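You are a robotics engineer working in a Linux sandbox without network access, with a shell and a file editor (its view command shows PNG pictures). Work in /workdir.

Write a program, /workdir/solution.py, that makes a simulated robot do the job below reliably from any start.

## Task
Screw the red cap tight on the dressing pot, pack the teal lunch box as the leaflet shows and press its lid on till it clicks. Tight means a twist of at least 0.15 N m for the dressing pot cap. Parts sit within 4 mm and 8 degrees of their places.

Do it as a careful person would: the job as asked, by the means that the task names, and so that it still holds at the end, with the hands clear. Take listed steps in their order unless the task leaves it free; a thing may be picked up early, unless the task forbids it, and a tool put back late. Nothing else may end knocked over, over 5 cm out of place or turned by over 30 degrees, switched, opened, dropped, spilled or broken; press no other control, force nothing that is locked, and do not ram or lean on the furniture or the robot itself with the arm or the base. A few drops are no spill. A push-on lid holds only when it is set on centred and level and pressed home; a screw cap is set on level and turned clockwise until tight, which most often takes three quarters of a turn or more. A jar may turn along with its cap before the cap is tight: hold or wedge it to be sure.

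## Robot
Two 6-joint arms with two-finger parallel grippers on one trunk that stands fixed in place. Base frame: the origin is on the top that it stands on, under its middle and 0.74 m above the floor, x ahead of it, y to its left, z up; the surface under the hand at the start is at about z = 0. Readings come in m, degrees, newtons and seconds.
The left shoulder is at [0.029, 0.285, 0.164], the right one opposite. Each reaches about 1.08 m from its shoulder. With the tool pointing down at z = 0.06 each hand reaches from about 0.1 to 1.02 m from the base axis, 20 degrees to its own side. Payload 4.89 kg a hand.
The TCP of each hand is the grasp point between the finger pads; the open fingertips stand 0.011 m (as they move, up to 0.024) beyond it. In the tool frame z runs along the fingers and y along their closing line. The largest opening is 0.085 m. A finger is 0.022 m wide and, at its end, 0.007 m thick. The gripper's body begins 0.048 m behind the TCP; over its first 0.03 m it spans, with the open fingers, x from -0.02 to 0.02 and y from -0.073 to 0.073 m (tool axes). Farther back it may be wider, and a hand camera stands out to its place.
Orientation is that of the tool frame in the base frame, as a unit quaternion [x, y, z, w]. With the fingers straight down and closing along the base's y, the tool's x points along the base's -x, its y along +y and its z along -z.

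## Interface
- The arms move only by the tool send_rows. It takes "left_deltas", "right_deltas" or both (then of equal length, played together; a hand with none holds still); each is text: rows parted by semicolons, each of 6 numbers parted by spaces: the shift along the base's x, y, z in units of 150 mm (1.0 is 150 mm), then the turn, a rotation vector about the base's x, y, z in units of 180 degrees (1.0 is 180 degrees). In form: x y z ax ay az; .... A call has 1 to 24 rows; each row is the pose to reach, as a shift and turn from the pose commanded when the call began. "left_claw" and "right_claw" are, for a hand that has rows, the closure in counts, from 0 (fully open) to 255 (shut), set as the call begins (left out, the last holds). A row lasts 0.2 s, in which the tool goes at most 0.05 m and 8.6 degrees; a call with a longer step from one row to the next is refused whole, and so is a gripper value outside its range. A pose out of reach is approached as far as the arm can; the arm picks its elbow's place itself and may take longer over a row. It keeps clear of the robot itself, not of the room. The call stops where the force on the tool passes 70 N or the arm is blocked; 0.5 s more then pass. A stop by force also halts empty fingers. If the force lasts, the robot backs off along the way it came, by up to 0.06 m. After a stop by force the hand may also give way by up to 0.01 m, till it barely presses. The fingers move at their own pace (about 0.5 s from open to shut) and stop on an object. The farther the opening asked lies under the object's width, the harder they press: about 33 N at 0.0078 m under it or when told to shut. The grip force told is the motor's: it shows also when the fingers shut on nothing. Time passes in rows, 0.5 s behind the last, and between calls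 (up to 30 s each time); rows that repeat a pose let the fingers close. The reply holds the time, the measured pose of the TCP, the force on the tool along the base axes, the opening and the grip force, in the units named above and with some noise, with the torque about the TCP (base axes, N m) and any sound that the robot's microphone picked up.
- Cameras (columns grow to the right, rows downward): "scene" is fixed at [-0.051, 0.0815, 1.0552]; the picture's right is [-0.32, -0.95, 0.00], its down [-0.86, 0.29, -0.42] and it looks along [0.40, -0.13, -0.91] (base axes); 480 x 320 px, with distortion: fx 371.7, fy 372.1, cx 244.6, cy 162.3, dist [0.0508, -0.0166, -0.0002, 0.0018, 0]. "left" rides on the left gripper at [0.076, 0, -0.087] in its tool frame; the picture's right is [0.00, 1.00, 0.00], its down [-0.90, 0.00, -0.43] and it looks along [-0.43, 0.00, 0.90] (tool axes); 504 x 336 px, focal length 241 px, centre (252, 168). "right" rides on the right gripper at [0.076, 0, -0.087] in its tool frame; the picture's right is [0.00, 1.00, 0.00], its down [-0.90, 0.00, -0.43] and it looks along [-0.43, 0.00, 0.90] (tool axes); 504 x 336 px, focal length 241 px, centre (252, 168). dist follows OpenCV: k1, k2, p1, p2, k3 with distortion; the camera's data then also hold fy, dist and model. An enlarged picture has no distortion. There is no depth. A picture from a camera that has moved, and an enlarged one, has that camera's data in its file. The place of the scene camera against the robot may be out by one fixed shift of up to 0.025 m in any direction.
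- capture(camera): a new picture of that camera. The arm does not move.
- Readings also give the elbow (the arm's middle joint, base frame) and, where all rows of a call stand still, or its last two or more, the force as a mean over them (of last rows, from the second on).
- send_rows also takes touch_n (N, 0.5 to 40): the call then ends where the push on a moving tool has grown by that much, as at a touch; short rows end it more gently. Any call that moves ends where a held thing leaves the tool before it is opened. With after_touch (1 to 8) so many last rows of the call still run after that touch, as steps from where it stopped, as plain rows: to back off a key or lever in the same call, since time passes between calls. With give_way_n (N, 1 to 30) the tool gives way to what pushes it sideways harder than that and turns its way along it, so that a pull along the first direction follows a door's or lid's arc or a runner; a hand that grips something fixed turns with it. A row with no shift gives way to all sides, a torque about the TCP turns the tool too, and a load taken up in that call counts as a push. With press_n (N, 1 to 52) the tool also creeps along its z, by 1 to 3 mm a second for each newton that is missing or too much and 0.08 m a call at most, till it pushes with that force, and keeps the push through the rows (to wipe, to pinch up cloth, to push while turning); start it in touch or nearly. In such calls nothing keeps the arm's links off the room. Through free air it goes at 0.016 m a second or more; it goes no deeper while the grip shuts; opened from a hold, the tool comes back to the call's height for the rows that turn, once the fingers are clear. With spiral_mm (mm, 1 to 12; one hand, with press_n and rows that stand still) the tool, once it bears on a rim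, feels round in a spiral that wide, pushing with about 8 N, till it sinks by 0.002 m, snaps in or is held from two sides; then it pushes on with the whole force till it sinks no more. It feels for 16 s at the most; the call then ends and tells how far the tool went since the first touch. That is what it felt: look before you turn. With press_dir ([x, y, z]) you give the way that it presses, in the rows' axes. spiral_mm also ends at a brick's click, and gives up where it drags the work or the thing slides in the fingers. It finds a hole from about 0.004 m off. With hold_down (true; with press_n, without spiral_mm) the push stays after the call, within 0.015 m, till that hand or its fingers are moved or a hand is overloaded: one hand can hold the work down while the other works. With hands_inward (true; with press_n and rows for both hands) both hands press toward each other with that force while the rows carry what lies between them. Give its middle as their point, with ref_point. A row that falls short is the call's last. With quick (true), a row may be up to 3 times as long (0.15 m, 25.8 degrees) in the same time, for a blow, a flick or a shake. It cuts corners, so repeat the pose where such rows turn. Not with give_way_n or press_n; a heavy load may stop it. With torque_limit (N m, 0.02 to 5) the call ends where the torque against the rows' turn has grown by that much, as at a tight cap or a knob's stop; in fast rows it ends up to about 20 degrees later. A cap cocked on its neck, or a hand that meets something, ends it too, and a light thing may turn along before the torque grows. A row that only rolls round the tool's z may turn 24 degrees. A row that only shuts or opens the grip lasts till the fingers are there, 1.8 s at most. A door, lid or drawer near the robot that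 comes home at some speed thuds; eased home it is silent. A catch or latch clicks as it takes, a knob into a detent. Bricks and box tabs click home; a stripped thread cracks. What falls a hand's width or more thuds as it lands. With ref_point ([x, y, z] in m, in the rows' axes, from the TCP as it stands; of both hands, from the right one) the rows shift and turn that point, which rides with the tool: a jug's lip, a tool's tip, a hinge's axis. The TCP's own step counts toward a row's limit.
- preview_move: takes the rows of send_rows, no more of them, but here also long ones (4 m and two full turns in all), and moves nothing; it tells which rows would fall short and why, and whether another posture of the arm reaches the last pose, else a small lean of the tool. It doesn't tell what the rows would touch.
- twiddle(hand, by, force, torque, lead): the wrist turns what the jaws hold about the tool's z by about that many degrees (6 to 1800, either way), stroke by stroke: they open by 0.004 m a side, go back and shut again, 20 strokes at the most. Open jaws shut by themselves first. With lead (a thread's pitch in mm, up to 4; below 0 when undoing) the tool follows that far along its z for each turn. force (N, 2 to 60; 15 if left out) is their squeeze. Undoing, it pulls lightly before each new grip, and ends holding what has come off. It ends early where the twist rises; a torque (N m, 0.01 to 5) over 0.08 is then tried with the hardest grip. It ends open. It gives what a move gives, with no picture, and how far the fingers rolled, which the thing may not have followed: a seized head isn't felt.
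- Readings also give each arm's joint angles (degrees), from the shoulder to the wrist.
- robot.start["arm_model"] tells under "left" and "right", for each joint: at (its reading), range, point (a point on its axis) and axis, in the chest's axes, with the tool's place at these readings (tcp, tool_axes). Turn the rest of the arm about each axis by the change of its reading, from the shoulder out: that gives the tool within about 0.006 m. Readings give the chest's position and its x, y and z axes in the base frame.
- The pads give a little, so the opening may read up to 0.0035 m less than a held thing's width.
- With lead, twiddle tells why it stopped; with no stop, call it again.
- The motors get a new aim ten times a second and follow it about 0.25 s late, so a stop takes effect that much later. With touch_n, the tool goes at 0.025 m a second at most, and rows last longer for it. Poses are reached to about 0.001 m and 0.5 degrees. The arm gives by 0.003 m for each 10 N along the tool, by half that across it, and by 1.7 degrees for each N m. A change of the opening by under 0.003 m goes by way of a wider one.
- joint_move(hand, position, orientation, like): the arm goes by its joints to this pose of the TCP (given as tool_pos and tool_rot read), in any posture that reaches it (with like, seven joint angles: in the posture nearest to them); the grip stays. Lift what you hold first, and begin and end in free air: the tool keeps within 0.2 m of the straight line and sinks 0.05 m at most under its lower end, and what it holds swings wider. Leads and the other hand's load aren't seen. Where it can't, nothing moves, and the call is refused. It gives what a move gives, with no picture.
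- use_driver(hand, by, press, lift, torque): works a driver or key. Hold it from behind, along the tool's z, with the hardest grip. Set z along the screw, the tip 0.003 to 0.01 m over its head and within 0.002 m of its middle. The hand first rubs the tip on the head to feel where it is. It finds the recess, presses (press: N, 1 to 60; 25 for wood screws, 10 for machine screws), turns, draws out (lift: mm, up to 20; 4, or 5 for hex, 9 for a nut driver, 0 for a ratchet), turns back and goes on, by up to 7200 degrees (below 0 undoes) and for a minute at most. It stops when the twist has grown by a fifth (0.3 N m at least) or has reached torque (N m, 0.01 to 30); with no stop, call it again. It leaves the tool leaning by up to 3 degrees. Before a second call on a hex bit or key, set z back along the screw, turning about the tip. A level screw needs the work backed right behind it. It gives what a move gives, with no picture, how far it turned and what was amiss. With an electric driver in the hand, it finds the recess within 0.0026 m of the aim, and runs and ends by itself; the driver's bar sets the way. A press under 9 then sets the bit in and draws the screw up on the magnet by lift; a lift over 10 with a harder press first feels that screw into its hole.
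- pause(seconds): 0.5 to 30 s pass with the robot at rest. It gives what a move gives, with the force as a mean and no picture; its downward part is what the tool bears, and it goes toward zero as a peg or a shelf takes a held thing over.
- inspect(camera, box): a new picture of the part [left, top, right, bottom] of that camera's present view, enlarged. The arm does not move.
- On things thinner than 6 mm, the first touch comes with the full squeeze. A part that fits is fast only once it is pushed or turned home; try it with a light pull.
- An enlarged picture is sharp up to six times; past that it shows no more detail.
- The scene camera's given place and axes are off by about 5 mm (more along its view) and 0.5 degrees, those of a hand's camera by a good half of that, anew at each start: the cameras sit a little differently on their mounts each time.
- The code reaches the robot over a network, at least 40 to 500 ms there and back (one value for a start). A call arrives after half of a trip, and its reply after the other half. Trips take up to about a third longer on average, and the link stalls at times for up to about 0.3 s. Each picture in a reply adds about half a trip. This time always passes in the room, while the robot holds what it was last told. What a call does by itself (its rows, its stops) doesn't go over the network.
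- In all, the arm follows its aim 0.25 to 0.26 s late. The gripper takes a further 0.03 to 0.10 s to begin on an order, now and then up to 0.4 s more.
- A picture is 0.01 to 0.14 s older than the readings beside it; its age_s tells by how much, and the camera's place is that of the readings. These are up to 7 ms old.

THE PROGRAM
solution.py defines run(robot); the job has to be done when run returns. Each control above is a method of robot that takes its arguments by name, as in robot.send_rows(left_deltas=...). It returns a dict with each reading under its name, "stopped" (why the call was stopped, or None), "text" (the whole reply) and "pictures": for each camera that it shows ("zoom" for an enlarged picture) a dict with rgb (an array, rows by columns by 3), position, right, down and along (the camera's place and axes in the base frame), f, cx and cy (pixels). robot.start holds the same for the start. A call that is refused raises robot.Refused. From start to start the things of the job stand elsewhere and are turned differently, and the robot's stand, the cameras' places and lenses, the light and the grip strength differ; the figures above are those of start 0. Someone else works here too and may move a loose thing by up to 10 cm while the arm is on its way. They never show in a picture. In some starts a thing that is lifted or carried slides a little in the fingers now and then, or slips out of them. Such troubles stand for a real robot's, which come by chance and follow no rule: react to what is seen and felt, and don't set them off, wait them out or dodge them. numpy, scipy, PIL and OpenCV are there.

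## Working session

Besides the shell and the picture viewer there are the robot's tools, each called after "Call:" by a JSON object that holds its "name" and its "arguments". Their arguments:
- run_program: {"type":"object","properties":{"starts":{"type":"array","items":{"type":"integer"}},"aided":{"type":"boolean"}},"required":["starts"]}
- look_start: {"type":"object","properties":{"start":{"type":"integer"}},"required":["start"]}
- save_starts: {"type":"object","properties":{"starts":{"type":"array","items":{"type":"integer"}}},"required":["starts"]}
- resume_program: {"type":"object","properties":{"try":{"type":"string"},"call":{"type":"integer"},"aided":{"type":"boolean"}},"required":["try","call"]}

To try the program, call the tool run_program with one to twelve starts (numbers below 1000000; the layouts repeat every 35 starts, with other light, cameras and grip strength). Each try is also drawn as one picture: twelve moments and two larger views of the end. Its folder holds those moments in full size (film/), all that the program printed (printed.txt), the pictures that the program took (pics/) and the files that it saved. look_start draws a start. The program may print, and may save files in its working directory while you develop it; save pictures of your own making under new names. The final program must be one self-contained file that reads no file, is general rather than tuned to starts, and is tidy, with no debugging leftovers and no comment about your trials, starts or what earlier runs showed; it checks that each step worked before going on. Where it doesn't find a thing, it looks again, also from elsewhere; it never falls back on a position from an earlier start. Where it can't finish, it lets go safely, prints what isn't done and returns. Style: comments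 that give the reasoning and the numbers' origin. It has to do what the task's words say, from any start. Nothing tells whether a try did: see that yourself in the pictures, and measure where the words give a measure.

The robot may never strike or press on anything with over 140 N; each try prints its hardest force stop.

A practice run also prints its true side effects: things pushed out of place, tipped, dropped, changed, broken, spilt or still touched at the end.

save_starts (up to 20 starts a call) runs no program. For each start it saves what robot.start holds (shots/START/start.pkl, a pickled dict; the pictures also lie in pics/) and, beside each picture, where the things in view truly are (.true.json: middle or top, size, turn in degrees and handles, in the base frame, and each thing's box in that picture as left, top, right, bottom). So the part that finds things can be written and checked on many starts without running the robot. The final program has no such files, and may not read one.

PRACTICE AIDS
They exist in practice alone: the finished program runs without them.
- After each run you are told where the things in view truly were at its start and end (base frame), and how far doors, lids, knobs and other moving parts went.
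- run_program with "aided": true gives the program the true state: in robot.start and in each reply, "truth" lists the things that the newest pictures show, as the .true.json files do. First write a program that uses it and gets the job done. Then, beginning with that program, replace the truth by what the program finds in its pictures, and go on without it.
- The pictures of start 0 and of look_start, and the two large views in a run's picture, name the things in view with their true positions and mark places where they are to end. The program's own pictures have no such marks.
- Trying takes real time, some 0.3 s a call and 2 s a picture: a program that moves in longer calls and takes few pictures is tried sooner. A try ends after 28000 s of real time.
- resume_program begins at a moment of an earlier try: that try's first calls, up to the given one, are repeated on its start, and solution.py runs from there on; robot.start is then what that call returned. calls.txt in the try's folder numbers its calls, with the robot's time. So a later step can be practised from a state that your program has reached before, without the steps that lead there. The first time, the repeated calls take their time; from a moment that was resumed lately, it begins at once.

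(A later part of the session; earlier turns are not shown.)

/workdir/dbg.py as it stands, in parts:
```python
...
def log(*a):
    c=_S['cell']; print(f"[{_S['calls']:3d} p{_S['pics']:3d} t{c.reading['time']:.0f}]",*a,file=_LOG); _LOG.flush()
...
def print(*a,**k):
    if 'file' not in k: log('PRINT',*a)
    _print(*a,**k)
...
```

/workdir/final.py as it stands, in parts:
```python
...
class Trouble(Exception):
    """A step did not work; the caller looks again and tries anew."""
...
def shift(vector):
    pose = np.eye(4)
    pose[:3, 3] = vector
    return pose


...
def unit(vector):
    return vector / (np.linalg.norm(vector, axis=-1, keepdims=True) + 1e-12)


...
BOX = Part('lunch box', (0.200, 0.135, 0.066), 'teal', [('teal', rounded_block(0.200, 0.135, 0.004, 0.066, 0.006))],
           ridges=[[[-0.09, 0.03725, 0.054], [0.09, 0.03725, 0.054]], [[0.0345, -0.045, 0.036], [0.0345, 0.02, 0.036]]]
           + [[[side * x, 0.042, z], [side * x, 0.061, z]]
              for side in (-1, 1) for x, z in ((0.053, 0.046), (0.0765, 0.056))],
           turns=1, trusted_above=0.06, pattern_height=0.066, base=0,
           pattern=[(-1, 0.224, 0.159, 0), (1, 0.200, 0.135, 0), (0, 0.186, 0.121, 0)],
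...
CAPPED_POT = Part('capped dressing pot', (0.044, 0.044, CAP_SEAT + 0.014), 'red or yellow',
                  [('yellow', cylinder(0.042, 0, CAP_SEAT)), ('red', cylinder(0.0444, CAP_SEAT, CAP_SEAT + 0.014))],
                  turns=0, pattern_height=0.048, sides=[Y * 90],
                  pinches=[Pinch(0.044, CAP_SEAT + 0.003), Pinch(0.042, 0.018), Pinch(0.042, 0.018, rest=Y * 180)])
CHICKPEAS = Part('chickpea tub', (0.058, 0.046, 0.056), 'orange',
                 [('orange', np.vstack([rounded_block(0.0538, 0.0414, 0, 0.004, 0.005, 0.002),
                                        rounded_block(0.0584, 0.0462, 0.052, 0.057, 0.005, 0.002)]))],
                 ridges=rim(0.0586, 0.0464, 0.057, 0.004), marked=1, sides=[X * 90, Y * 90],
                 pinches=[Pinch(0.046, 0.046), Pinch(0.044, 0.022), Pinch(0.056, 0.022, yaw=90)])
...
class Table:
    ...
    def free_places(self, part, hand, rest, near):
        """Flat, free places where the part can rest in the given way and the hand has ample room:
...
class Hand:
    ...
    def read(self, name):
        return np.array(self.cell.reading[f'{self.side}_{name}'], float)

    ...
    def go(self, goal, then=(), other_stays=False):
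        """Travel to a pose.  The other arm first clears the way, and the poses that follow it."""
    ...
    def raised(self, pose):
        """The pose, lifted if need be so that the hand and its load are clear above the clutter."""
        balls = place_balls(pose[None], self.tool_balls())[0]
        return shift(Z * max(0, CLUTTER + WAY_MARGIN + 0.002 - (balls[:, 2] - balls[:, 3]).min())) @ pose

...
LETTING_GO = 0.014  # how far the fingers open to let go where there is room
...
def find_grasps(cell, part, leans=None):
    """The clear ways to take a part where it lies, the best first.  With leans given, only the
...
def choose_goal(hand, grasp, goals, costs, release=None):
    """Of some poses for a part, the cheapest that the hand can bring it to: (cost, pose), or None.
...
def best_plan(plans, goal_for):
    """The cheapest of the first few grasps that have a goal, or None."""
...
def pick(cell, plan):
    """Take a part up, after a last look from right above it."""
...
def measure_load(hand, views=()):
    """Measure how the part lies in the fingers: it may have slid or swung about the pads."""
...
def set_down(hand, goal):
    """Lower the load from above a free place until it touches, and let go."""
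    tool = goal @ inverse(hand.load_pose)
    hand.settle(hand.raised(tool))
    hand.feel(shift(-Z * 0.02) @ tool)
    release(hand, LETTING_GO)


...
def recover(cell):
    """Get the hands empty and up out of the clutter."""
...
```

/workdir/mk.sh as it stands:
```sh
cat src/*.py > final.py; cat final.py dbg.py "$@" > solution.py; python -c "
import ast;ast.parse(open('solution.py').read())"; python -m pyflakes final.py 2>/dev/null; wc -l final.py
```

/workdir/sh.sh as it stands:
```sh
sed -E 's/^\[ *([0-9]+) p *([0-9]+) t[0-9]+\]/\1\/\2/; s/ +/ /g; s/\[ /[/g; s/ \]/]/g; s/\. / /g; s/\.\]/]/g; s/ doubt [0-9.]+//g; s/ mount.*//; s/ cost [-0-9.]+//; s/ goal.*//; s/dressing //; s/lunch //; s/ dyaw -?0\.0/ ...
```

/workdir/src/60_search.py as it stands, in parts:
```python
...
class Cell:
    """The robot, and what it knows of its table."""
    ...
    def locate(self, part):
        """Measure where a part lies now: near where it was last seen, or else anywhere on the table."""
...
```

```bash
cd /workdir; cat runs/036_start29/log.txt | sh sh.sh 170 | grep -v -E "feel|read_twist" | sed -n 10,100p
```

```text
66/38 pick capped pot right lean 45 open 0.068 tool yaw 24
75/39 pick grip 0.044 41.7
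77/40 in hand capped pot at [221 -137 115] err [1.3 -0.4 0.1] tilt 2.5/2 moved [-1.4 -0.2 0.1] [0 -2.3 0] sh [0.85] [93]
81/40 release capped pot 0
89/44 ex capped pot at [219 -137 36] err [0.4 0 0] tilt 0.0/0 sh [0.83 0.89]
89/44 pick capped pot right lean 0 open 0.068 tool yaw 10
96/45 pick grip 0.0441 41.2
99/45 bring_hands_together [0.342 0.244 0.262] yaw -100 lean 90
101/47 in hand capped pot at [342 243 219] err [0.4 0.9 0.9] tilt 0.5/0 moved [0.5 -0.4 -0.4] [0.3 -0.6 0] sh [0.92] [100 112]
109/47 r {'torque_limit': 0.3} [341.8 243.2 261.6] j6 -28.3 F [-0.6, -0.4, -0.3] T [0.02, 0.0, 0.02] 0.0441 row 12 (right hand): the torque grew by the amount asked; the 
119/47 set_aside capped pot
120/48 in hand capped pot at [342 242 219] err [-0.1 0.4 -0.5] tilt 0.9/0 moved [0.1 0.2 0.2] [0 -0.1 0] sh [0.94] [100]
128/48 release capped pot 0
139/52 ex ice brick at [139 247 13] err [0.6 0.7 -0.4] tilt 5.5/5 dyaw 0.1 sh [0.78 0.9]
139/52 pick ice brick right lean 0 open 0.079 tool yaw 4
148/53 pick grip 0.055 0.1
149/53 r {} [155.8 237.2 118.4] j6 58.2 F [0.2, -0.3, -1.4] T [-0.01, 0.0, 0.02] 0.0001 row 3 (right hand): the held thing left the tool; the commanded pose is now the []
149/53 ! the ice brick slipped out of the fingers.
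156/57 ex box at [325 32 33] err [0.8 0 0] tilt 0.0/0 dyaw 0.1 sh [0.9 0.96]
164/61 ex ice brick at [140 247 13] err [-0.5 -1.2 0.1] tilt 13.4/5 dyaw -0.4 sh [0.89 0.37]
171/65 ex ice brick at [141 248 13] err [0.7 0.3 0.4] tilt 5.6/5 dyaw -0.1 sh [0.83 0.67]
171/65 pick ice brick right lean 0 open 0.079 tool yaw 170
182/66 pick grip 0.0557 41.7
184/67 in hand ice brick at [360 37 96] err [-0.2 0.2 1.2] tilt 0.8/5 dyaw 0.6 moved [0.1 -0.3 -0.6] [0.2 0.8 0.5] sh [0.92] [104]
185/68 sight_box at [324 32 33] err [0.3 -0.4 0] tilt 0.0/0
199/68 release ice brick [0.1 -0.2 15.8]
207/70 look_into_box ice brick at [359 38 12] err [-0.9 -0.2 0] tilt 0.0/0 dyaw -0.2 sh [0.93 0.59] misfit [0.4 0.2]
210/70 touch_top left lean 0 high -0.5
218/74 ex salad tub at [404 318 28] err [-0.2 0.4 0] tilt 0.0/0 dyaw 0.1 sh [0.99 0.99]
218/74 pick salad tub left lean 0 open 0.028 tool yaw 7
225/75 pick grip 0.0041 38.8
227/76 in hand salad tub at [359 37 108] err [-0 0 0.4] tilt 0.1/0 dyaw 0.3 moved [-0 -0 -0.1] [0 0 -0.4] sh [0.94] [85]
228/77 sight_box at [324 32 33] err [0.3 -0.3 0] tilt 0.0/0 dyaw 0.4
232/77 release salad tub [1.1 -0.2 0.4]
239/79 look_into_box salad tub at [358 39 41] err [-0.4 0.7 0.8] tilt 1.5/0 dyaw 0.5 sh [0.96 0.91] misfit [1.7 1.5]
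245/83 ex capped pot at [219 -138 36] err [0.4 -0.2 -0] tilt 0.0/0 sh [0.88 0.78]
245/83 pick capped pot right lean 0 open 0.068 tool yaw -170
253/84 r {} [218.7 -138.6 159.8] j6 -154.1 F [0.0, -0.4, -0.3] T [-0.01, -0.02, 0.01] 0.0 row 5 (right hand): the held thing left the tool; the commanded pose is now the 
253/84 ! the capped pot slipped out of the fingers.
261/88 ex box at [324 32 33] err [0.3 0 -0] tilt 0.0/0 dyaw 0.1 sh [0.81 0.94]
267/92 ex capped pot at [234 -225 31] err [-0.4 -0.5 0.6] tilt 88.8/89 sh [0.97 0.74]
267/92 plan_move capped pot
267/92 pick capped pot left lean 75 open 0.068 tool yaw -74
276/93 pick grip 0.0436 41.5
278/94 in hand capped pot at [362 183 109] err [0 0.7 -0.6] tilt 91.1/91 moved [0.3 -0.2 0.3] [-0 0.9 -0] sh [0.82] [124]
280/94 release capped pot 0
288/98 ex capped pot at [363 183 22] err [0.5 0.8 -0.5] tilt 87.8/89 sh [0.99 0.88]
288/98 plan_move capped pot
288/98 pick capped pot right lean 45 open 0.066 tool yaw 180
298/99 pick grip 0.043 41.5
300/100 in hand capped pot at [221 -137 117] err [0 0.1 0.5] tilt 1.0/1 moved [0.3 0.1 -0.5] [-0.2 1.2 0.1] sh [0.86] [91]
304/100 release capped pot 0
312/104 ex capped pot at [221 -137 36] err [-0.5 -0.1 0] tilt 0.0/0 sh [0.89 0.94]
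312/104 pick capped pot right lean 0 open 0.068 tool yaw 92
319/105 pick grip 0.044 41.8
321/106 in hand capped pot at [257 39 117] err [-0.9 1.2 0.2] tilt 0.1/0 moved [0.1 -0.2 -0.2] [0.1 -0.2 -0] sh [0.92] [100]
322/107 sight_box at [324 32 33] err [0.3 -0.2 -0] tilt 0.0/0 dyaw -0.2
325/107 release capped pot [0.2 -0.6 2.5]
333/109 look_into_box capped pot at [258 39 34] err [-0.4 0.7 2] tilt 0.7/0 sh [0.72 0.93] misfit [2.1 0.7]
339/113 ex chickpea tub at [105 146 28] err [0 0.2 -0] tilt 0.0/0 dyaw 0.3 sh [0.7 0.83]
339/113 pick chickpea tub left lean 0 open 0.070 tool yaw -32
346/114 pick grip 0.0455 41.6
350/115 in hand chickpea tub at [271 89 114] err [0.1 -0.1 -1.6] tilt 0.4/0 dyaw 0.3 moved [0.2 -0 1.2] [0 -0.5 -0.1] sh [0.62, 0.6, 0.36, 0.6, 0.63, 0.48] [134]
351/116 sight_box at [325 32 33] err [0.4 0 0] tilt 0.0/0 dyaw -0.1
354/116 release chickpea tub [0.1 0.3 14.3]
360/118 look_into_box chickpea tub at [272 88 31] err [-0.7 1 -0.9] tilt 2.1/0 dyaw -0.5 sh [0.73 0.9] misfit [1.7 2.3]
366/122 ex fork at [278 323 20] err [-0.3 -0.4 -0] tilt 0.0/0 sh [0.86 0.81]
366/122 pick fork right lean 0 open 0.036 tool yaw 94
375/123 pick grip 0.0117 41.8
377/124 in hand fork at [311 -17 93] err [-0.2 0 1.2] tilt 0.2/0 dyaw -0.5 moved [0.3 -0.1 -1.1] [-0 0.1 0.2] sh [0.96] [108]
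378/125 sight_box at [325 32 33] err [-0 0.1 0] tilt 0.0/0
382/125 release fork [-0.2 -0.1 22.3]
389/127 look_into_box fork at [312 -17 50] err [-0.1 0.7 0] tilt 0.0/0 dyaw -0.2 sh [0.8 0.58] misfit [0.7 0.2]
393/127 touch_top right lean 0 high -0.4
401/129 look_into_box salad tub at [358 38 41] err [-0.1 0.5 0.9] tilt 1.0/0 dyaw 0.2 sh [0.87 0.82] misfit [2.1 1] | capped pot at [258 39 34] err [0.2 0.5 1.8] tilt 0.5
407/133 ex lid at [393 -280 26] err [0.2 0.3 -0] tilt 0.0/0 dyaw 0.1 sh [0.97 0.92]
407/133 pick lid right lean 0 open 0.040 tool yaw -12
416/134 pick grip 0.0159 42.0
418/135 in hand lid at [326 32 106] err [0.3 0.3 0.6] tilt 0.4/0 dyaw -0.6 moved [-0.2 -0 -0.2] [-0.1 -0.2 0] sh [0.93] [102]
421/135 r {'press_n': 10, 'spiral_mm': 4} [326.5 31.4 98.7] j6 58.9 F [-2.2, 1.1, 6.8] T [-0.03, 0.02, -0.23] 0.0159 []
422/135 r {'press_n': 15} [326.7 31.8 98.5] j6 59.4 F [-3.7, 1.1, 16.8] T [-0.08, 0.09, 0.09] 0.0159 []
423/135 r {'press_n': 25} [326.5 31.7 97.6] j6 59.5 F [-3.6, -3.9, 23.2] T [-0.04, 0.27, 0.07] 0.0159 ['heard: snap']
424/135 r {'press_n': 35} [326.6 31.8 97.6] j6 59.5 F [-7.5, -3.0, 36.4] T [-0.19, 0.15, 0.13] 0.0159 []
425/135 release lid [-1.8 -0.2 0.5]
432/137 look_into_box lid at [326 32 73] err [0.3 -0.2 -0.7] tilt 0.6/0 dyaw 0.2 sh [0.99 0.98] misfit [1.3 0.6]
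432/137 PRINT The box is packed and shut.
```

View /workdir/runs/036_start29/film.png

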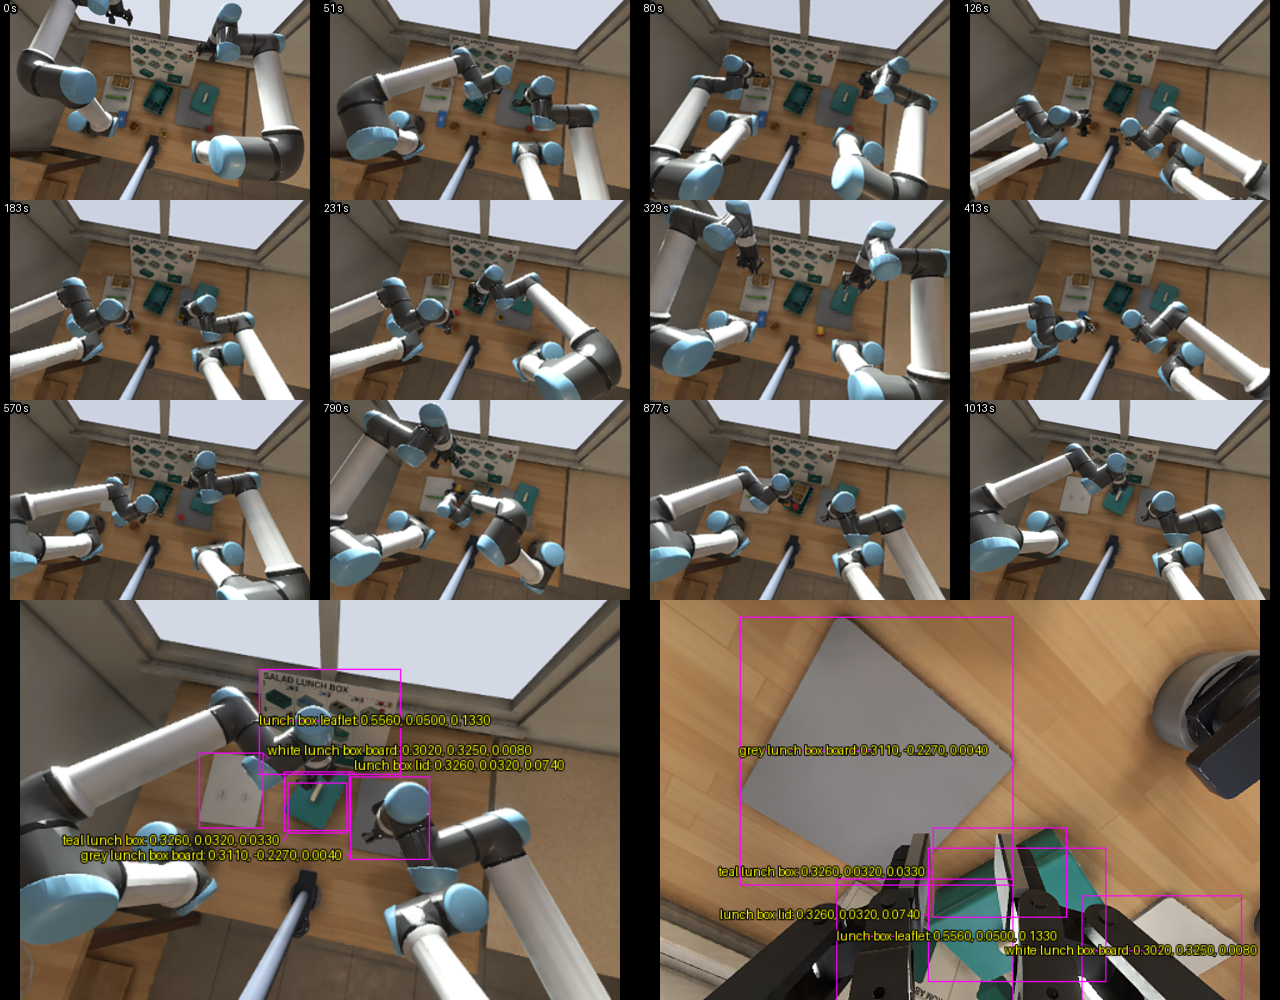

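```bash
cd /workdir; cat runs/036_start29/log.txt | sh sh.sh 170 | sed -n 7,10p; grep read_twist runs/036_start29/log.txt
export OMP_NUM_THREADS=1 OPENBLAS_NUM_THREADS=1; sed -e 's/PART,R=\[.*$/PART,R=CAPPED_POT,Y*180/' t_top.py > t_top3.py; (timeout 500 python t_top3.py 0 15 > /tmp/a.txt 2>&1 &  timeout 500 python t_top3.py 15 30 > /tmp/b.txt 2>&1; wait); cat /tmp/a.txt /tmp/b.txt | cut -c1-250
```

```text
60/34 ex chickpea tub at [105 146 28] err [-0.1 0.2 0] tilt 0.0/0 dyaw 0.5 sh [0.88 0.69]
66/38 ex capped pot at [136 -154 22] err [-0.2 0.3 0.3] tilt 87.4/89 sh [0.91 0.95]
66/38 plan_move capped pot
66/38 pick capped pot right lean 45 open 0.068 tool yaw 24
[105 p 47 t475] read_twist -0.01
[113 p 47 t490] read_twist 0.14
[117 p 47 t494] read_twist 0.4
[(('capped d', True, 2), 15)]
29 capped dressing pot [  0. 180.   0.] [0.1  0.   0.03] True 3 ['draw'] 12
[(('capped d', True, 2), 14), (('capped d', True, 3), 1)]
```

```bash
cd /workdir; cat > e13.py <<'E'


# ---- experiment: stand parts on their heads, forget them, then pack them
def _flip(cell,part):
    poses=cell.table.poses
    for _ in range(4):
        pose=cell.locate(part)
        plan=None
        for rest in (Y*180,*part.sides):
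            places={h:cell.table.free_places(part,h,rest,poses[BOX][:3,3]+cell.dice.normal(0,0.15,3)) for h in cell.hands.values()}
            plan=best_plan(find_grasps(cell,part),lambda p:choose_goal(p.hand,p.grasp,*places[p.hand],(part,p.width+LETTING_GO)))
            if plan: break
        if not plan: raise Trouble('no flip')
        pick(cell,plan); plan.hand.go(plan.hand.raised(plan.goal@plan.grasp)); measure_load(plan.hand); set_down(plan.hand,plan.goal)
        if rest[1]==180:
            log('FLIPPED',part.name,plan.goal[:3,3].round(3))
            far=0.2 if int(poses[BOX][0,3]*1e5)%2 else 0.06
            poses[part]=shift(plan.goal[:3,3]*[1,1,0]+unit(np.array([0.35,0,0])-plan.goal[:3,3]*[1,1,0])*far); return
    raise Trouble('no flip')
def _run(robot):
    cell=Cell(robot)
    for step in [(Cell.explore,),(cap_pot,),(_flip,CAPPED_POT),(pack,CAPPED_POT),(_flip,CHICKPEAS),(pack,CHICKPEAS)]:
        for cell.setbacks in range(4):
            try: recover(cell); step[0](cell,*step[1:]); break
            except Trouble as t: print('Setback',t)
        else: print('GAVE UP',step[0].__name__)
E
sh mk.sh e13.py
```

```text
2189 final.py
```

Call:
{"name": "run_program", "arguments": {"starts": [64,101,102,103], "aided": true}}

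```text
start 64: the program ran to its end; ended at 1419 s after 822 calls; force stops 0; side effects: none; picture: runs/037_start64/film.png
truly, at the start (base frame, m): teal lunch box middle [0.324, 0.032, 0.033], turned 165.0 degrees; ice brick middle [0.138, 0.246, 0.013], turned -176.0 degrees; salad tub middle [0.394, 0.31, 0.028], turned 93.0 degrees; chickpea tub middle [0.105, 0.146, 0.028], turned -32.0 degrees; dressing pot middle [0.099, -0.051, 0.028], turned -18.0 degrees; lunch fork middle [0.278, 0.323, 0.02], turned -86.0 degrees; dressing pot cap middle [0.191, -0.337, 0.014], turned 177.0 degrees; lunch box lid middle [0.393, -0.279, 0.026], turned -12.0 degrees; lunch box leaflet middle [0.556, 0.05, 0.133], turned -90.0 degrees; grey lunch box board middle [0.311, -0.226, 0.004], turned -89.0 degrees; white lunch box board middle [0.302, 0.325, 0.008], turned -86.0 degrees
truly, at the end (base frame, m): teal lunch box middle [0.325, 0.032, 0.033], turned 165.0 degrees; ice brick middle [0.138, 0.246, 0.013], turned -176.0 degrees; salad tub middle [0.394, 0.31, 0.028], turned 93.0 degrees; chickpea tub middle [0.271, 0.089, 0.032], turned 165.0 degrees; dressing pot middle [0.257, 0.038, 0.032], turned 115.0 degrees; lunch fork middle [0.278, 0.323, 0.02], turned -86.0 degrees; dressing pot cap middle [0.257, 0.038, 0.058], turned 151.0 degrees; lunch box lid middle [0.397, -0.274, 0.026], turned -9.0 degrees; grey lunch box board middle [0.311, -0.226, 0.004], turned -89.0 degrees; lunch box leaflet middle [0.556, 0.05, 0.133], turned -90.0 degrees; white lunch box board middle [0.302, 0.325, 0.008], turned -86.0 degrees
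Setback no flip
Setback the chickpea tub has moved
Setback the chickpea tub slipped out of the fingers
Setback the fingers met something on their way to the chickpea tub
GAVE UP _flip
Setback the chickpea tub slipped out of the fingers
Setback the chickpea tub cannot be moved to where it is needed
Setback the chickpea tub slipped out of the fingers
real 1806 cpu 167 calls 822 pics 236

start 101: the program ran to its end; ended at 1042 s after 567 calls; force stops 0; side effects: none; picture: runs/037_start101/film.png
truly, at the start (base frame, m): teal lunch box middle [0.235, 0.06, 0.033], turned -20.0 degrees; ice brick middle [0.213, 0.331, 0.014], turned 174.0 degrees; salad tub middle [0.447, 0.356, 0.028], turned -21.0 degrees; chickpea tub middle [0.43, 0.104, 0.028], turned -57.0 degrees; dressing pot middle [0.227, -0.384, 0.036], turned -178.0 degrees; lunch fork middle [0.333, 0.292, 0.02], turned -94.0 degrees; dressing pot cap middle [0.067, -0.134, 0.007], turned -80.0 degrees; lunch box lid middle [0.389, -0.303, 0.026], turned -88.0 degrees; lunch box leaflet middle [0.608, -0.051, 0.133], turned -87.0 degrees; grey lunch box board middle [0.349, -0.304, 0.004], turned -88.0 degrees; white lunch box board middle [0.357, 0.291, 0.008], turned -94.0 degrees
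truly, at the end (base frame, m): teal lunch box middle [0.236, 0.063, 0.033], turned -19.0 degrees; ice brick middle [0.21, 0.325, 0.014], turned 176.0 degrees; salad tub middle [0.447, 0.356, 0.028], turned -21.0 degrees; chickpea tub middle [0.284, 0.002, 0.032], turned -19.0 degrees; dressing pot middle [0.302, 0.051, 0.032], turned -35.0 degrees; lunch fork middle [0.333, 0.292, 0.02], turned -94.0 degrees; dressing pot cap middle [0.302, 0.051, 0.058], turned -77.0 degrees; lunch box lid middle [0.389, -0.303, 0.026], turned -88.0 degrees; lunch box leaflet middle [0.608, -0.051, 0.133], turned -87.0 degrees; grey lunch box board middle [0.349, -0.304, 0.004], turned -88.0 degrees; white lunch box board middle [0.357, 0.291, 0.008], turned -94.0 degrees
Setback the fingers met something on their way to the capped dressing pot
Setback the fingers met something on their way to the capped dressing pot
Setback the fingers met something on their way to the capped dressing pot
Setback the fingers shut to 0 mm instead of 56 mm
Setback the fingers met something on their way to the chickpea tub
real 1446 cpu 106 calls 567 pics 161

start 102: the program ran to its end; ended at 850 s after 460 calls; force stops 0; side effects: none; picture: runs/037_start102/film.png
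truly, at the start (base frame, m): teal lunch box middle [0.189, 0.066, 0.033], turned 8.0 degrees; ice brick middle [0.391, 0.219, 0.013], turned -85.0 degrees; salad tub middle [0.504, 0.418, 0.027], turned -36.0 degrees; chickpea tub middle [0.442, 0.07, 0.028], turned -135.0 degrees; dressing pot middle [0.115, -0.163, 0.028], turned -25.0 degrees; lunch fork middle [0.337, 0.35, 0.02], turned -90.0 degrees; dressing pot cap middle [0.234, -0.338, 0.007], turned 47.0 degrees; lunch box lid middle [0.348, -0.123, 0.026], turned -176.0 degrees; lunch box leaflet middle [0.606, 0.1, 0.133], turned -90.0 degrees; white lunch box board middle [0.361, 0.35, 0.008], turned -90.0 degrees; grey lunch box board middle [0.356, -0.165, 0.004], turned -90.0 degrees
truly, at the end (base frame, m): teal lunch box middle [0.19, 0.065, 0.033], turned 8.0 degrees; ice brick middle [0.387, 0.218, 0.013], turned -86.0 degrees; salad tub middle [0.504, 0.418, 0.027], turned -36.0 degrees; chickpea tub middle [0.262, 0.037, 0.032], turned 9.0 degrees; dressing pot middle [0.254, 0.086, 0.032], turned -94.0 degrees; lunch fork middle [0.337, 0.35, 0.02], turned -90.0 degrees; dressing pot cap middle [0.254, 0.086, 0.058], turned 60.0 degrees; lunch box lid middle [0.348, -0.123, 0.026], turned -176.0 degrees; grey lunch box board middle [0.356, -0.165, 0.004], turned -90.0 degrees; lunch box leaflet middle [0.606, 0.1, 0.133], turned -90.0 degrees; white lunch box board middle [0.361, 0.35, 0.008], turned -90.0 degrees
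real 1192 cpu 68 calls 460 pics 128

start 103: the program ran to its end; ended at 973 s after 616 calls; force stops 0; side effects: none; picture: runs/037_start103/film.png
truly, at the start (base frame, m): teal lunch box middle [0.281, -0.007, 0.033], turned 117.0 degrees; ice brick middle [0.222, 0.29, 0.015], turned 115.0 degrees; salad tub middle [0.419, 0.303, 0.028], turned 86.0 degrees; chickpea tub middle [0.193, -0.214, 0.032], turned 26.0 degrees; dressing pot middle [0.062, -0.251, 0.028], turned -148.0 degrees; lunch fork middle [0.335, 0.252, 0.02], turned -88.0 degrees; dressing pot cap middle [0.394, -0.417, 0.007], turned -111.0 degrees; lunch box lid middle [0.396, -0.265, 0.026], turned -90.0 degrees; lunch box leaflet middle [0.619, 0.026, 0.133], turned -90.0 degrees; grey lunch box board middle [0.356, -0.265, 0.004], turned -90.0 degrees; white lunch box board middle [0.359, 0.253, 0.008], turned -88.0 degrees
truly, at the end (base frame, m): teal lunch box middle [0.28, -0.007, 0.033], turned 118.0 degrees; ice brick middle [0.222, 0.29, 0.015], turned 115.0 degrees; salad tub middle [0.419, 0.303, 0.028], turned 86.0 degrees; chickpea tub middle [0.284, 0.073, 0.032], turned -62.0 degrees; dressing pot middle [0.239, 0.047, 0.032], turned 21.0 degrees; lunch fork middle [0.335, 0.252, 0.02], turned -88.0 degrees; dressing pot cap middle [0.239, 0.047, 0.058], turned 172.0 degrees; lunch box lid middle [0.396, -0.265, 0.026], turned -90.0 degrees; white lunch box board middle [0.359, 0.253, 0.008], turned -88.0 degrees; grey lunch box board middle [0.356, -0.265, 0.004], turned -90.0 degrees; lunch box leaflet middle [0.619, 0.026, 0.133], turned -90.0 degrees
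Setback the fingers met something on their way to the cap
Setback no flip
real 1389 cpu 115 calls 616 pics 183
```

```bash
cd /workdir; for s in 101; do echo == $s; cat runs/037_start$s/log.txt | sh sh.sh 150 | awk '/set_aside/{f=1} f' | grep -v -E "read_twist|pick grip|release|sight_box|plan_move" ; done; for s in 102 103 64; do echo == $s;  cat runs/037_start$s/log.txt | sh sh.sh 150 | grep -A3 -E "FLIPPED" | grep -v -E "plan_move|^--"; done
```

```text
== 101
180/61 set_aside capped pot
181/62 in hand capped pot at [342 -251 221] err [-0.6 -0.4 1.1] tilt 0.4/2 moved [0.1 -0.6 -1.1] [0.1 0.4 0] sh [0.91] [99]
187/62 feel True off [0.4 1.7 21.3] [-0.4 0.1 0.1]
198/66 ex capped pot at [339 -113 28] err [-0.7 -0.4 0] tilt 0.0/0 sh [0.96 0.99]
198/66 pick capped pot right lean 45 open 0.068 tool yaw -0
205/67 feel False off [1.3 -0.4 -0.3] [-0.1 -0.2 -0.1] last fit capped pot at [341 -113 28] err [1.1 -0.1 0] tilt 0.0/0 sh [0.98]
210/68 in hand capped pot at [421 -32 111] err [-0.3 -0.1 -0.4] tilt 90.8/90 moved [0.3 0.2 -1] [-0 0.7 0] sh [1.0] [125]
212/68 feel True off [0.3 -0.5 19.5] [-0.2 -0.1 -0.4]
221/72 ex capped pot at [420 -32 21] err [-0.1 -0.3 -0.7] tilt 88.8/89 sh [0.9 0.72]
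221/72 pick capped pot left lean 135 open 0.066 tool yaw 75
233/73 feel True off [0.3 4.2 4.5] [0.1 -0.4 -0] last fit capped pot at [421 -32 20] err [1 -0.3 -1.7] tilt 88.8/89 sh [0.98]
233/73 PRINT Setback the fingers met something on their way to the capped pot
241/77 ex capped pot at [420 -32 21] err [-0.5 0 -0.6] tilt 87.9/89 sh [0.71 0.9]
241/77 pick capped pot left lean 135 open 0.056 tool yaw 74
246/78 feel True off [-4.2 14.5 13.2] [-0 -0.2 0.2] last fit capped pot at [420 -32 21] err [0.3 -0 -1.1] tilt 87.9/89 sh [0.96]
246/78 PRINT Setback the fingers met something on their way to the capped pot
254/82 ex capped pot at [419 -32 23] err [-1.2 0.3 1.2] tilt 92.1/89 sh [0.39 0.89]
261/86 ex capped pot at [419 -32 22] err [-1 -0.3 0.4] tilt 91.7/89 sh [0.89 0.8]
261/86 pick capped pot left lean 135 open 0.056 tool yaw 104
267/87 feel True off [-0.9 2.4 2.8] [0.3 -0.3 -0.1] last fit capped pot at [420 -32 20] err [-0.1 -0.2 -1.5] tilt 91.7/89 sh [0.92]
267/87 PRINT Setback the fingers met something on their way to the capped pot
276/91 ex capped pot at [420 -32 22] err [-0.3 0.3 -0.1] tilt 89.6/89 sh [0.63 0.83]
276/91 pick capped pot left lean 135 open 0.047 tool yaw 75
283/92 feel False off [1.4 -1.6 0.4] [0.6 -0.3 0.1] last fit capped pot at [420 -32 21] err [0.4 0.3 -1.3] tilt 89.6/89 sh [0.97]
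288/93 in hand capped pot at [399 -95 123] err [1.8 1.6 0.7] tilt 177.9/179 moved [-0.8 -0.5 1.5] [-0.2 -2.9 -0] sh [0.54, 0.56, 0.6, 0.55, 0.62, 0.62
296/93 feel True off [1 0.9 21.3] [-0.1 -0.1 0.1]
298/93 FLIPPED capped pot [0.4 -0.095 0.061]
305/97 ex capped pot at [399 -97 32] err [0.2 -0.6 -0.6] tilt 179.2/180 sh [0.96 0.92]
305/97 pick capped pot right lean 135 open 0.066 tool yaw -101
317/98 feel False off [0.6 1.3 0.2] [0.1 -0.3 0] last fit capped pot at [399 -97 32] err [-0.1 -1.1 -0.6] tilt 179.2/180 sh [0.99]
323/99 in hand capped pot at [201 -95 115] err [0.8 0.2 3.4] tilt 83.4/89 moved [-0.6 -0.1 -3.5] [-0 -6.3 -0.1] sh [0.71, 0.61, 0.67, 0.41, 0.57, 0.56
331/99 feel True off [-0 0.3 25.8] [-0 0.1 0]
339/103 ex capped pot at [202 -91 22] err [-0.4 0.4 -0.1] tilt 88.4/89 sh [0.98 0.99]
339/103 pick capped pot right lean 45 open 0.066 tool yaw -180
344/104 feel False off [0.2 0.5 0.1] [-0.4 0.3 0.3] last fit capped pot at [202 -91 21] err [-0.5 0.4 -1.5] tilt 88.4/89 sh [0.96]
348/105 in hand capped pot at [219 -95 117] err [-0.7 0.2 0.7] tilt 1.4/1 moved [0.2 0.1 -0.2] [-0.1 1.1 0.1] sh [0.88] [99]
353/105 feel True off [0.7 -0.2 20.2] [-0.3 0.2 -0.3]
361/109 ex capped pot at [221 -96 28] err [0 0.4 0] tilt 0.0/0 sh [0.98 0.92]
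361/109 pick capped pot right lean 0 open 0.068 tool yaw 89
368/110 feel False off [1.3 0.4 -1.6] [-0.1 0.2 0.3] last fit capped pot at [221 -95 28] err [0.3 0.7 -0] tilt 0.0/0 sh [0.97]
373/111 in hand capped pot at [302 47 116] err [-0.5 0.4 0.5] tilt 0.1/0 moved [0.4 0.2 -0.8] [-0.1 0.3 0] sh [0.86] [100]
382/112 feel False off [1.6 0.9 0.8] [0.4 -0.2 0.3]
390/114 look_into_box capped pot at [302 50 34] err [-0.1 -0 1.8] tilt 0.8/0 sh [0.77 0.6] misfit [1.8 0.8]
397/118 ex chickpea tub at [429 107 28] err [-0.5 -0.3 -0] tilt 0.0/0 dyaw 0.2 sh [0.74 0.72]
397/118 pick chickpea tub left lean 45 open 0.080 tool yaw 36
405/119 feel False off [-0.3 -0.3 -1] [-0.4 0.1 0.2] last fit chickpea tub at [431 106 28] err [1.5 -0.8 -0] tilt 0.0/0 dyaw -0.1 sh [0.86]
410/120 in hand chickpea tub at [420 6 112] err [0.2 -0.3 1] tilt 90.4/91 dyaw 0.7 moved [-0.2 -0.8 0.1] [-0.2 0.3 -0.3] sh [0.59, 0.59, 0.61, 0.6, 0.
418/120 feel True off [0.5 -0.9 20.7] [0.3 0 -0.4]
427/124 ex chickpea tub at [419 4 20] err [1.1 0.7 -1.5] tilt 89.3/88 dyaw 0.1 sh [0.78 0.84]
427/124 pick chickpea tub right lean 135 open 0.080 tool yaw -120
438/125 feel False off [-0 -1 0.4] [-0 -0.1 -0] last fit chickpea tub at [419 4 23] err [11.2 97.7 0.7] tilt 89.3/88 dyaw -1.9 sh [0.78]
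439/125 PRINT Setback the fingers shut to 0 mm instead of 56 mm
447/129 ex chickpea tub at [409 -94 22] err [0.9 -0.5 0.5] tilt 86.6/88 sh [0.8 0.98]
447/129 pick chickpea tub left lean 135 open 0.064 tool yaw -119
456/130 feel False off [-1.3 -0.7 0.8] [0.1 -0.1 0.3] last fit chickpea tub at [408 -94 22] err [0.1 -0.1 -0.2] tilt 86.6/88 sh [0.9]
462/131 in hand chickpea tub at [260 -113 117] err [-0.6 -1.9 0.5] tilt 177.3/178 moved [-0.5 -0.5 -0.9] [-0.1 2.3 -0.3] sh [0.94] [120]
465/131 feel True off [0.6 -0.4 19.9] [-0 -0.2 -0.1]
467/131 FLIPPED chickpea tub [0.26 -0.115 0.057]
474/135 ex chickpea tub at [261 -114 29] err [-0.3 0.6 0.7] tilt 178.3/180 dyaw -0.8 sh [0.48 0.66]
474/135 pick chickpea tub right lean 135 open 0.068 tool yaw 28
479/136 feel True off [7.4 5.6 10] [0.1 0.1 0.1] last fit chickpea tub at [262 -114 29] err [1 0.7 0.8] tilt 178.3/180 dyaw 0.2 sh [0.88]
479/136 PRINT Setback the fingers met something on their way to the chickpea tub
487/140 ex box at [236 62 33] err [-0.3 -0 0] tilt 0.0/0 dyaw -0.2 sh [0.99 0.98]
493/144 ex chickpea tub at [261 -114 28] err [-0.1 0.7 -0.4] tilt 179.0/180 dyaw 0.4 sh [0.78 0.66]
493/144 pick chickpea tub left lean 135 open 0.068 tool yaw 31
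504/145 feel False off [0.7 0.6 0.1] [0.1 -0.3 -0.2] last fit chickpea tub at [261 -115 28] err [0.3 0.1 -0.4] tilt 179.1/180 dyaw -0.3 sh [0.93]
508/146 in hand chickpea tub at [422 -17 118] err [0.8 -1.8 2] tilt 87.9/90 dyaw -62.5 moved [0.2 -0.5 -2.1] [-0.3 -2.6 -0.2] sh [0.92] [120]
510/146 feel True off [-1.4 -0.8 23] [0.3 -0.1 -0]
519/150 ex chickpea tub at [419 -15 28] err [0.6 0.4 -0.2] tilt 86.9/88 dyaw 18.3 sh [0.92 0.82]
519/150 pick chickpea tub left lean 45 open 0.070 tool yaw 61
525/151 feel False off [-0.5 -3 0.5] [0.2 0 -0.1] last fit chickpea tub at [419 -15 27] err [1.4 0 -1] tilt 86.9/88 dyaw -2.4 sh [0.67]
530/152 in hand chickpea tub at [198 -96 117] err [0.4 -1.1 2.3] tilt 5.3/2 dyaw 0.8 moved [1.7 0 -1.6] [-1.8 5.3 1.2] sh [0.72, 0.89] [120]
533/152 feel True off [-0.3 -0.3 23.1] [0.1 -0.1 -0.1]
542/156 ex chickpea tub at [199 -96 28] err [-0 -0.2 -0] tilt 0.0/0 dyaw -0.6 sh [0.77 0.9]
542/156 pick chickpea tub right lean 0 open 0.054 tool yaw 89
547/157 feel False off [0.6 0.8 0.5] [0 -0 -0.1] last fit chickpea tub at [199 -96 28] err [-0.5 -0 0] tilt 0.0/0 dyaw -0.5 sh [0.77]
551/158 in hand chickpea tub at [285 1 115] err [0.5 0.2 -0.1] tilt 0.6/0 moved [0.1 -0 0.2] [-0 -0.4 -0] sh [0.72, 0.73, 0.72, 0.72, 0.72, 0.42] [137
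560/159 feel False off [0.4 1.1 -0.3] [0.1 0.1 0.1]
567/161 look_into_box chickpea tub at [284 2 31] err [-0.1 -0.3 -0.9] tilt 0.9/0 dyaw -0.1 sh [0.84 0.86] misfit [1.5 0.9]
== 102
220/68 FLIPPED capped pot [0.16 -0.162 0.061]
227/72 ex capped pot at [159 -162 33] err [-0.7 -0.6 0.3] tilt 179.7/180 sh [0.93 0.91]
227/72 pick capped pot right lean 135 open 0.066 tool yaw -25
380/107 FLIPPED chickpea tub [0.4 0.058 0.057]
387/111 ex chickpea tub at [401 59 29] err [-0.3 1 0.9] tilt 179.4/180 dyaw 0.1 sh [0.88 0.92]
387/111 pick chickpea tub right lean 135 open 0.080 tool yaw -60
== 103
268/87 FLIPPED capped pot [0.16 0.16 0.061]
275/91 ex capped pot at [159 160 33] err [0.4 0.2 -0.1] tilt 179.8/180 sh [0.9 0.94]
275/91 pick capped pot left lean 135 open 0.066 tool yaw 26
536/162 FLIPPED chickpea tub [0.42 0.06 0.057]
542/166 ex chickpea tub at [422 58 28] err [-0.2 -0 -1.9] tilt 179.0/178 dyaw 0.2 sh [0.86 0.95]
542/166 pick chickpea tub left lean 135 open 0.068 tool yaw -60
== 64
266/80 FLIPPED capped pot [0.36 0.478 0.061]
272/84 ex capped pot at [396 299 14] err [38 -180.3 -18.5] tilt 90.0/180 sh [0 0]
278/88 ex capped pot at [379 338 33] err [20.7 -140.9 0.4] tilt 126.5/180 sh [0.1 0.45]
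278/88 overview 
```

```bash
cd /workdir; cat runs/037_start64/log.txt | sh sh.sh 190 | awk '/look_into_box capped/{f=1} f' | grep -v -E "read_twist|release|sight_box|ex box|feel False off [^l]*$" | sed -e 's/chickpea tub/ch/g' -e 's/last fit.*//' | cut -c1-150; echo; cat runs/037_start103/log.txt | sh sh.sh 190 | grep -B3 -A3 "way to the cap$"
```

```text
370/114 look_into_box capped pot at [256 38 32] err [-0.7 -0.5 0.3] tilt 0.9/0 sh [0.75 0.84] misfit [0.6 0.9]
376/118 ex ch at [105 146 28] err [0.2 0 0] tilt 0.0/0 dyaw 0.5 sh [0.87 0.78]
376/118 pick ch right lean 45 open 0.080 tool yaw 59
389/119 feel False off [-0.6 0.1 -1] [-0.1 0.1 0.4] 
391/119 pick grip 0.0577 27.7
394/120 in hand ch at [219 -163 109] err [-1.1 -0 0.5] tilt 91.2/90 dyaw -0.1 moved [-0.5 0 1.5] [-0.1 -0.8 0.1] sh [0.7, 0.72, 0.72, 0.73, 0.62, 0.53
396/120 feel True off [0.9 0.8 20] [0 -0 0]
404/124 ex ch at [221 -161 29] err [-1.5 0.5 -0.6] tilt 87.6/88 dyaw -0.5 sh [0.88 0.62]
404/124 pick ch right lean 45 open 0.080 tool yaw -180
413/125 feel False off [-0.6 0.2 0] [0 0.3 0.3] 
415/125 pick grip 0.0573 27.8
417/126 in hand ch at [220 -162 111] err [-1.9 -0.1 0.2] tilt 90.0/90 dyaw -0.1 moved [-0.7 -0.1 1] [-0.1 -0.2 -0.1] sh [0.74, 0.72, 0.73, 0.74, 0.51,
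422/126 feel True off [0.2 -0.1 19.9] [-0 -0.3 -0.1]
430/130 ex ch at [222 -162 29] err [-0.5 -0.3 -0.8] tilt 88.3/88 dyaw 0.4 sh [0.89 0.53]
430/130 pick ch right lean 45 open 0.080 tool yaw -179
437/131 feel False off [0.2 -0.5 -0.8] [0 0.2 0.3] 
439/131 pick grip 0.0572 27.0
441/132 in hand ch at [218 -161 111] err [-0.8 -0.4 0.8] tilt 91.2/90 dyaw 0.4 moved [-0.4 -0.2 0.9] [-0.2 -1 0.1] sh [0.76] [144]
446/132 feel True off [-0.9 -1.1 19.8] [0.1 0.2 -0.1]
454/136 ex ch at [220 -163 29] err [-1 -0.2 -0.9] tilt 88.0/88 dyaw -0.4 sh [0.94 0.81]
454/136 pick ch right lean 45 open 0.080 tool yaw -179
465/137 feel False off [-0.4 0.2 -0.1] [0.1 -0.1 -0] 
467/137 pick grip 0.0576 27.7
469/138 in hand ch at [220 -163 111] err [-1 0.4 0.9] tilt 90.5/90 dyaw 0.1 moved [-0.1 -0.1 0.7] [0 -0.6 0] sh [0.74, 0.75, 0.71, 0.59, 0.49, 0.49] [
470/138 feel True off [-0.1 -0.6 20] [0.2 -0 0.1]
472/138 PRINT Setback no flip
478/142 ex ch at [221 -163 29] err [-0.4 0.2 -1.1] tilt 89.3/88 dyaw 0.3 sh [0.98 0.78]
478/142 pick ch left lean 45 open 0.080 tool yaw -180
487/143 feel False off [0 1.1 0.5] [0.2 0 -0.1] 
489/143 pick grip 0.0574 28.2
491/144 in hand ch at [218 -163 110] err [-1.8 0.2 0.8] tilt 89.7/88 dyaw 0.2 moved [-0.4 -0.1 1.9] [0.1 0 -0] sh [0.76] [148]
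498/144 feel True off [0.2 -0.2 19.9] [-0.3 -0 -0.2]
507/148 ex ch at [222 -162 30] err [0.1 0.5 -0.3] tilt 86.8/88 dyaw 0.3 sh [0.52 0.95]
507/148 pick ch right lean 45 open 0.080 tool yaw 180
519/149 feel False off [0.2 0.4 0.6] [-0.1 0 0.3] 
521/149 pick grip 0.0572 28.5
523/150 in hand ch at [219 -162 111] err [-1.1 0 0.9] tilt 90.9/91 moved [-0.6 -0.2 1.1] [-0.1 -1 -0] sh [0.73, 0.73, 0.74, 0.59, 0.5, 0.5] [149]
525/150 feel True off [1.3 0 20.4] [-0 0 -0.1]
533/154 ex ch at [220 -162 28] err [-1.5 1.1 -2.3] tilt 92.8/88 dyaw -1.1 sh [0.72 0.69]
533/154 pick ch left lean 60 open 0.080 tool yaw -177
537/155 PRINT Setback the ch has moved
544/159 ex ch at [223 -163 29] err [0.5 0.2 -0.6] tilt 87.4/88 dyaw -0.8 sh [0.96 0.58]
544/159 pick ch left lean 105 open 0.080 tool yaw -180
552/160 feel False off [-0.8 -0.2 -0.9] [0.2 0.1 -0.2] 
554/160 pick grip 0.0575 27.6
557/161 in hand ch at [381 538 111] err [0.9 0.4 0.2] tilt 93.6/90 dyaw 0.5 moved [-0.8 0.3 -0.3] [0.5 -3.6 -0.4] sh [0.79] [111]
560/161 feel True off [-0.2 -0.9 20] [-0.1 0.1 -0]
568/165 ex ch at [379 536 20] err [0.4 0.4 -1.7] tilt 89.6/88 dyaw 0.4 sh [0.98 0.58]
568/165 pick ch left lean 135 open 0.070 tool yaw 29
575/166 feel False off [0.7 -0.2 0.3] [-0 0.1 -0.2] 
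577/166 pick grip 0.0573 27.7
578/166 l {} [370 512.7 159] j6 -50.6 F [0.5, 0.3, -0.5] T [0.02, -0.03, -0.02] 0.0 row 11 (left hand): the held thing left the tool; the commanded po
578/166 PRINT Setback the ch slipped out of the fingers
585/170 ex ch at [362 466 32] err [0.2 -0 -0.1] tilt 81.1/79 dyaw 1.1 sh [0.48 0.99]
585/170 pick ch right lean 60 open 0.051 tool yaw -139
599/171 feel False off [0.1 -0.5 -0.4] [-0.2 -0.1 0.3] 
601/171 pick grip 0.0459 27.2
603/172 in hand ch at [179 137 116] err [1 -0.8 0.2] tilt 87.7/85 dyaw -17.0 moved [-0.8 -0.1 2.2] [0.1 -2.3 -0.1] sh [0.76] [120]
611/172 feel True off [0.6 -0.7 19.4] [0.1 0.1 0.1]
620/176 ex ch at [179 138 28] err [-0.1 -0.4 -0.5] tilt 89.8/88 dyaw 21.2 sh [0.89 0.48]
620/176 pick ch right lean 75 open 0.049 tool yaw 150
626/177 feel False off [0.7 -0.3 0.3] [-0.2 0.1 0] 
628/177 pick grip 0.0452 28.0
630/178 in hand ch at [180 138 116] err [-0.4 -0.8 0.1] tilt 87.1/88 dyaw -3.2 moved [-0.3 0.2 0.2] [0.1 -2.9 -0] sh [0.79] [99]
637/178 feel True off [-0.6 0.1 21] [0.3 -0.4 -0.1]
646/182 ex ch at [180 139 29] err [-0.1 0 0.7] tilt 90.2/88 dyaw 35.3 sh [0.81 0.88]
646/182 pick ch left lean 135 open 0.058 tool yaw -90
653/183 feel True off [-1 -18 19.1] [0.2 -0.1 0.2] 
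653/183 PRINT Setback the fingers met something on their way to the ch
653/183 PRINT GAVE UP _flip
660/187 ex ch at [180 138 27] err [0.4 -0.8 -0.7] tilt 89.7/88 dyaw -79.2 sh [0.94 0.79]
660/187 plan_move ch
660/187 pick ch left lean 105 open 0.070 tool yaw 90
670/188 feel False off [0.8 -0.1 0.6] [-0.1 0.1 -0.2] 
672/188 pick grip 0.046 27.8
675/189 in hand ch at [221 -164 116] err [-0.5 -0.5 0.1] tilt 88.8/88 dyaw -12.7 moved [-1.6 0.1 0.9] [0.1 -0.9 0.1] sh [0.92] [107]
683/189 feel True off [0.1 -0.9 19.9] [-0.4 0 -0.2]
692/193 ex ch at [220 -162 35] err [0 0.9 -0.7] tilt 89.3/88 dyaw 3.7 sh [0.98 0.79]
692/193 plan_move ch
692/193 pick ch left lean 45 open 0.068 tool yaw 89
699/194 feel False off [0.1 0.7 -0.2] [0.5 -0 -0.3] 
701/194 pick grip 0.0452 27.8
702/194 l {} [220.1 -153.6 161.4] j6 148.6 F [-0.1, -0.9, 0.3] T [-0.01, 0.0, -0.01] 0.0001 row 14 (left hand): the held thing left the tool; the comm
702/194 PRINT Setback the ch slipped out of the fingers
715/202 ex ch at [338 -163 30] err [0.1 1.1 -0.5] tilt 86.7/88 dyaw 0.6 sh [0.65 0.9]
715/202 plan_move ch
715/202 draw_clear ch
715/202 PRINT Setback the ch cannot be moved to where it is needed
728/210 ex ch at [338 -163 29] err [-0.2 1 -1.1] tilt 87.5/88 dyaw 0.1 sh [0.69 0.78]
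728/210 plan_move ch
728/210 pick ch right lean 60 open 0.080 tool yaw 177
734/211 feel False off [-0.4 0.7 -0.6] [0 0.1 0.3] 
736/211 pick grip 0.0584 27.2
740/212 in hand ch at [180 136 110] err [0.6 0.5 1.3] tilt 90.5/90 dyaw 1.3 moved [1.1 -0.4 -0.5] [-0.3 -0.6 0.7] sh [0.74, 0.74, 0.39, 0.74, 0.43, 0.
742/212 feel True off [0.1 0.1 20.9] [0 0 -0]
751/216 ex ch at [179 138 21] err [-0.7 -0.3 -1] tilt 86.4/88 dyaw -0.5 sh [0.92 0.81]
751/216 plan_move ch
751/216 pick ch right lean 45 open 0.080 tool yaw -31
757/217 feel False off [-0.4 -0.3 1.4] [-0 0.2 0] 
759/217 r {} [167.4 145.6 123.8] j6 118.6 F [-0.6, -0.3, -0.3] T [0.0, 0.0, -0.01] 0.0 row 6 (right hand): the held thing left the tool; the commanded
759/217 PRINT Setback the ch slipped out of the fingers
773/225 ex ch at [158 150 20] err [1 -0.5 -1.6] tilt 90.4/88 dyaw 0.9 sh [0.8 0.63]
773/225 plan_move ch
773/225 pick ch right lean 45 open 0.080 tool yaw -31
781/226 feel False off [1.5 0.8 -1.2] [-0.2 -0 0.2] 
783/226 pick grip 0.0575 27.1
785/227 in hand ch at [219 -162 114] err [0.8 -0.2 -0.6] tilt 2.6/3 dyaw -0.5 moved [-0.7 -0.1 0.4] [0 2.5 -0.1] sh [0.68, 0.6, 0.61, 0.63, 0.41, 0.58
787/227 feel True off [1.2 0.5 19.7] [0.4 0.1 -0]
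795/231 ex ch at [221 -162 36] err [-0.5 0.2 -0] tilt 0.0/0 dyaw 0.1 sh [0.85 0.62]
795/231 pick ch right lean 0 open 0.060 tool yaw 90
803/232 feel False off [-1 1 0.5] [-0.2 -0.3 0.2] 
805/232 pick grip 0.0462 28.2
807/233 in hand ch at [271 89 118] err [-0.1 0.6 0.4] tilt 0.8/0 dyaw -0.4 moved [-0.3 0.1 -0.2] [-0 -0.7 -0] sh [0.67, 0.67, 0.68, 0.68, 0.67, 0.65] 
822/236 look_into_box ch at [271 88 30] err [0.2 -0.5 -1.8] tilt 0.7/0 sh [0.87 0.84] misfit [0.9 0.9]

84/50 plan_move cap
84/50 pick cap right lean 0 open 0.068 tool yaw 98
90/51 feel True off [0.1 2.1 5.5] [-0.1 -0.2 0.3] last fit cap at [393 -417 7] err [-51.6 18.2 -0] tilt 0.0/0 sh [0.92]
90/51 PRINT Setback the fingers met something on their way to the cap
97/55 ex cap at [445 -435 7] err [-0.2 -0.3 -0] tilt 0.0/0 sh [0.98 0.99]
104/59 ex pot at [62 -251 28] err [-0.3 -0 0] tilt 0.0/0 sh [0.86 0.72]
104/59 find_strokes {'left': (0, 160)}
```

```bash
cd /workdir; sh mk.sh; cp final.py solution.py; rm -rf src_038; cp -r src src_038; md5sum solution.py final.py; diff <(cat src_035/*.py) final.py | grep -c '^[<>]'; awk 'length>122' final.py | wc -l; grep -n -i -E "truth|open\(|pickle|trial|earlier|debug|start [0-9]" solution.py; python -c "import ast;ast.parse(open('solution.py').read());print('ok')"
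```

```text
2189 final.py
44963101d325c46329e60fe69f1bb16e  solution.py
44963101d325c46329e60fe69f1bb16e  final.py
30
0
ok
```

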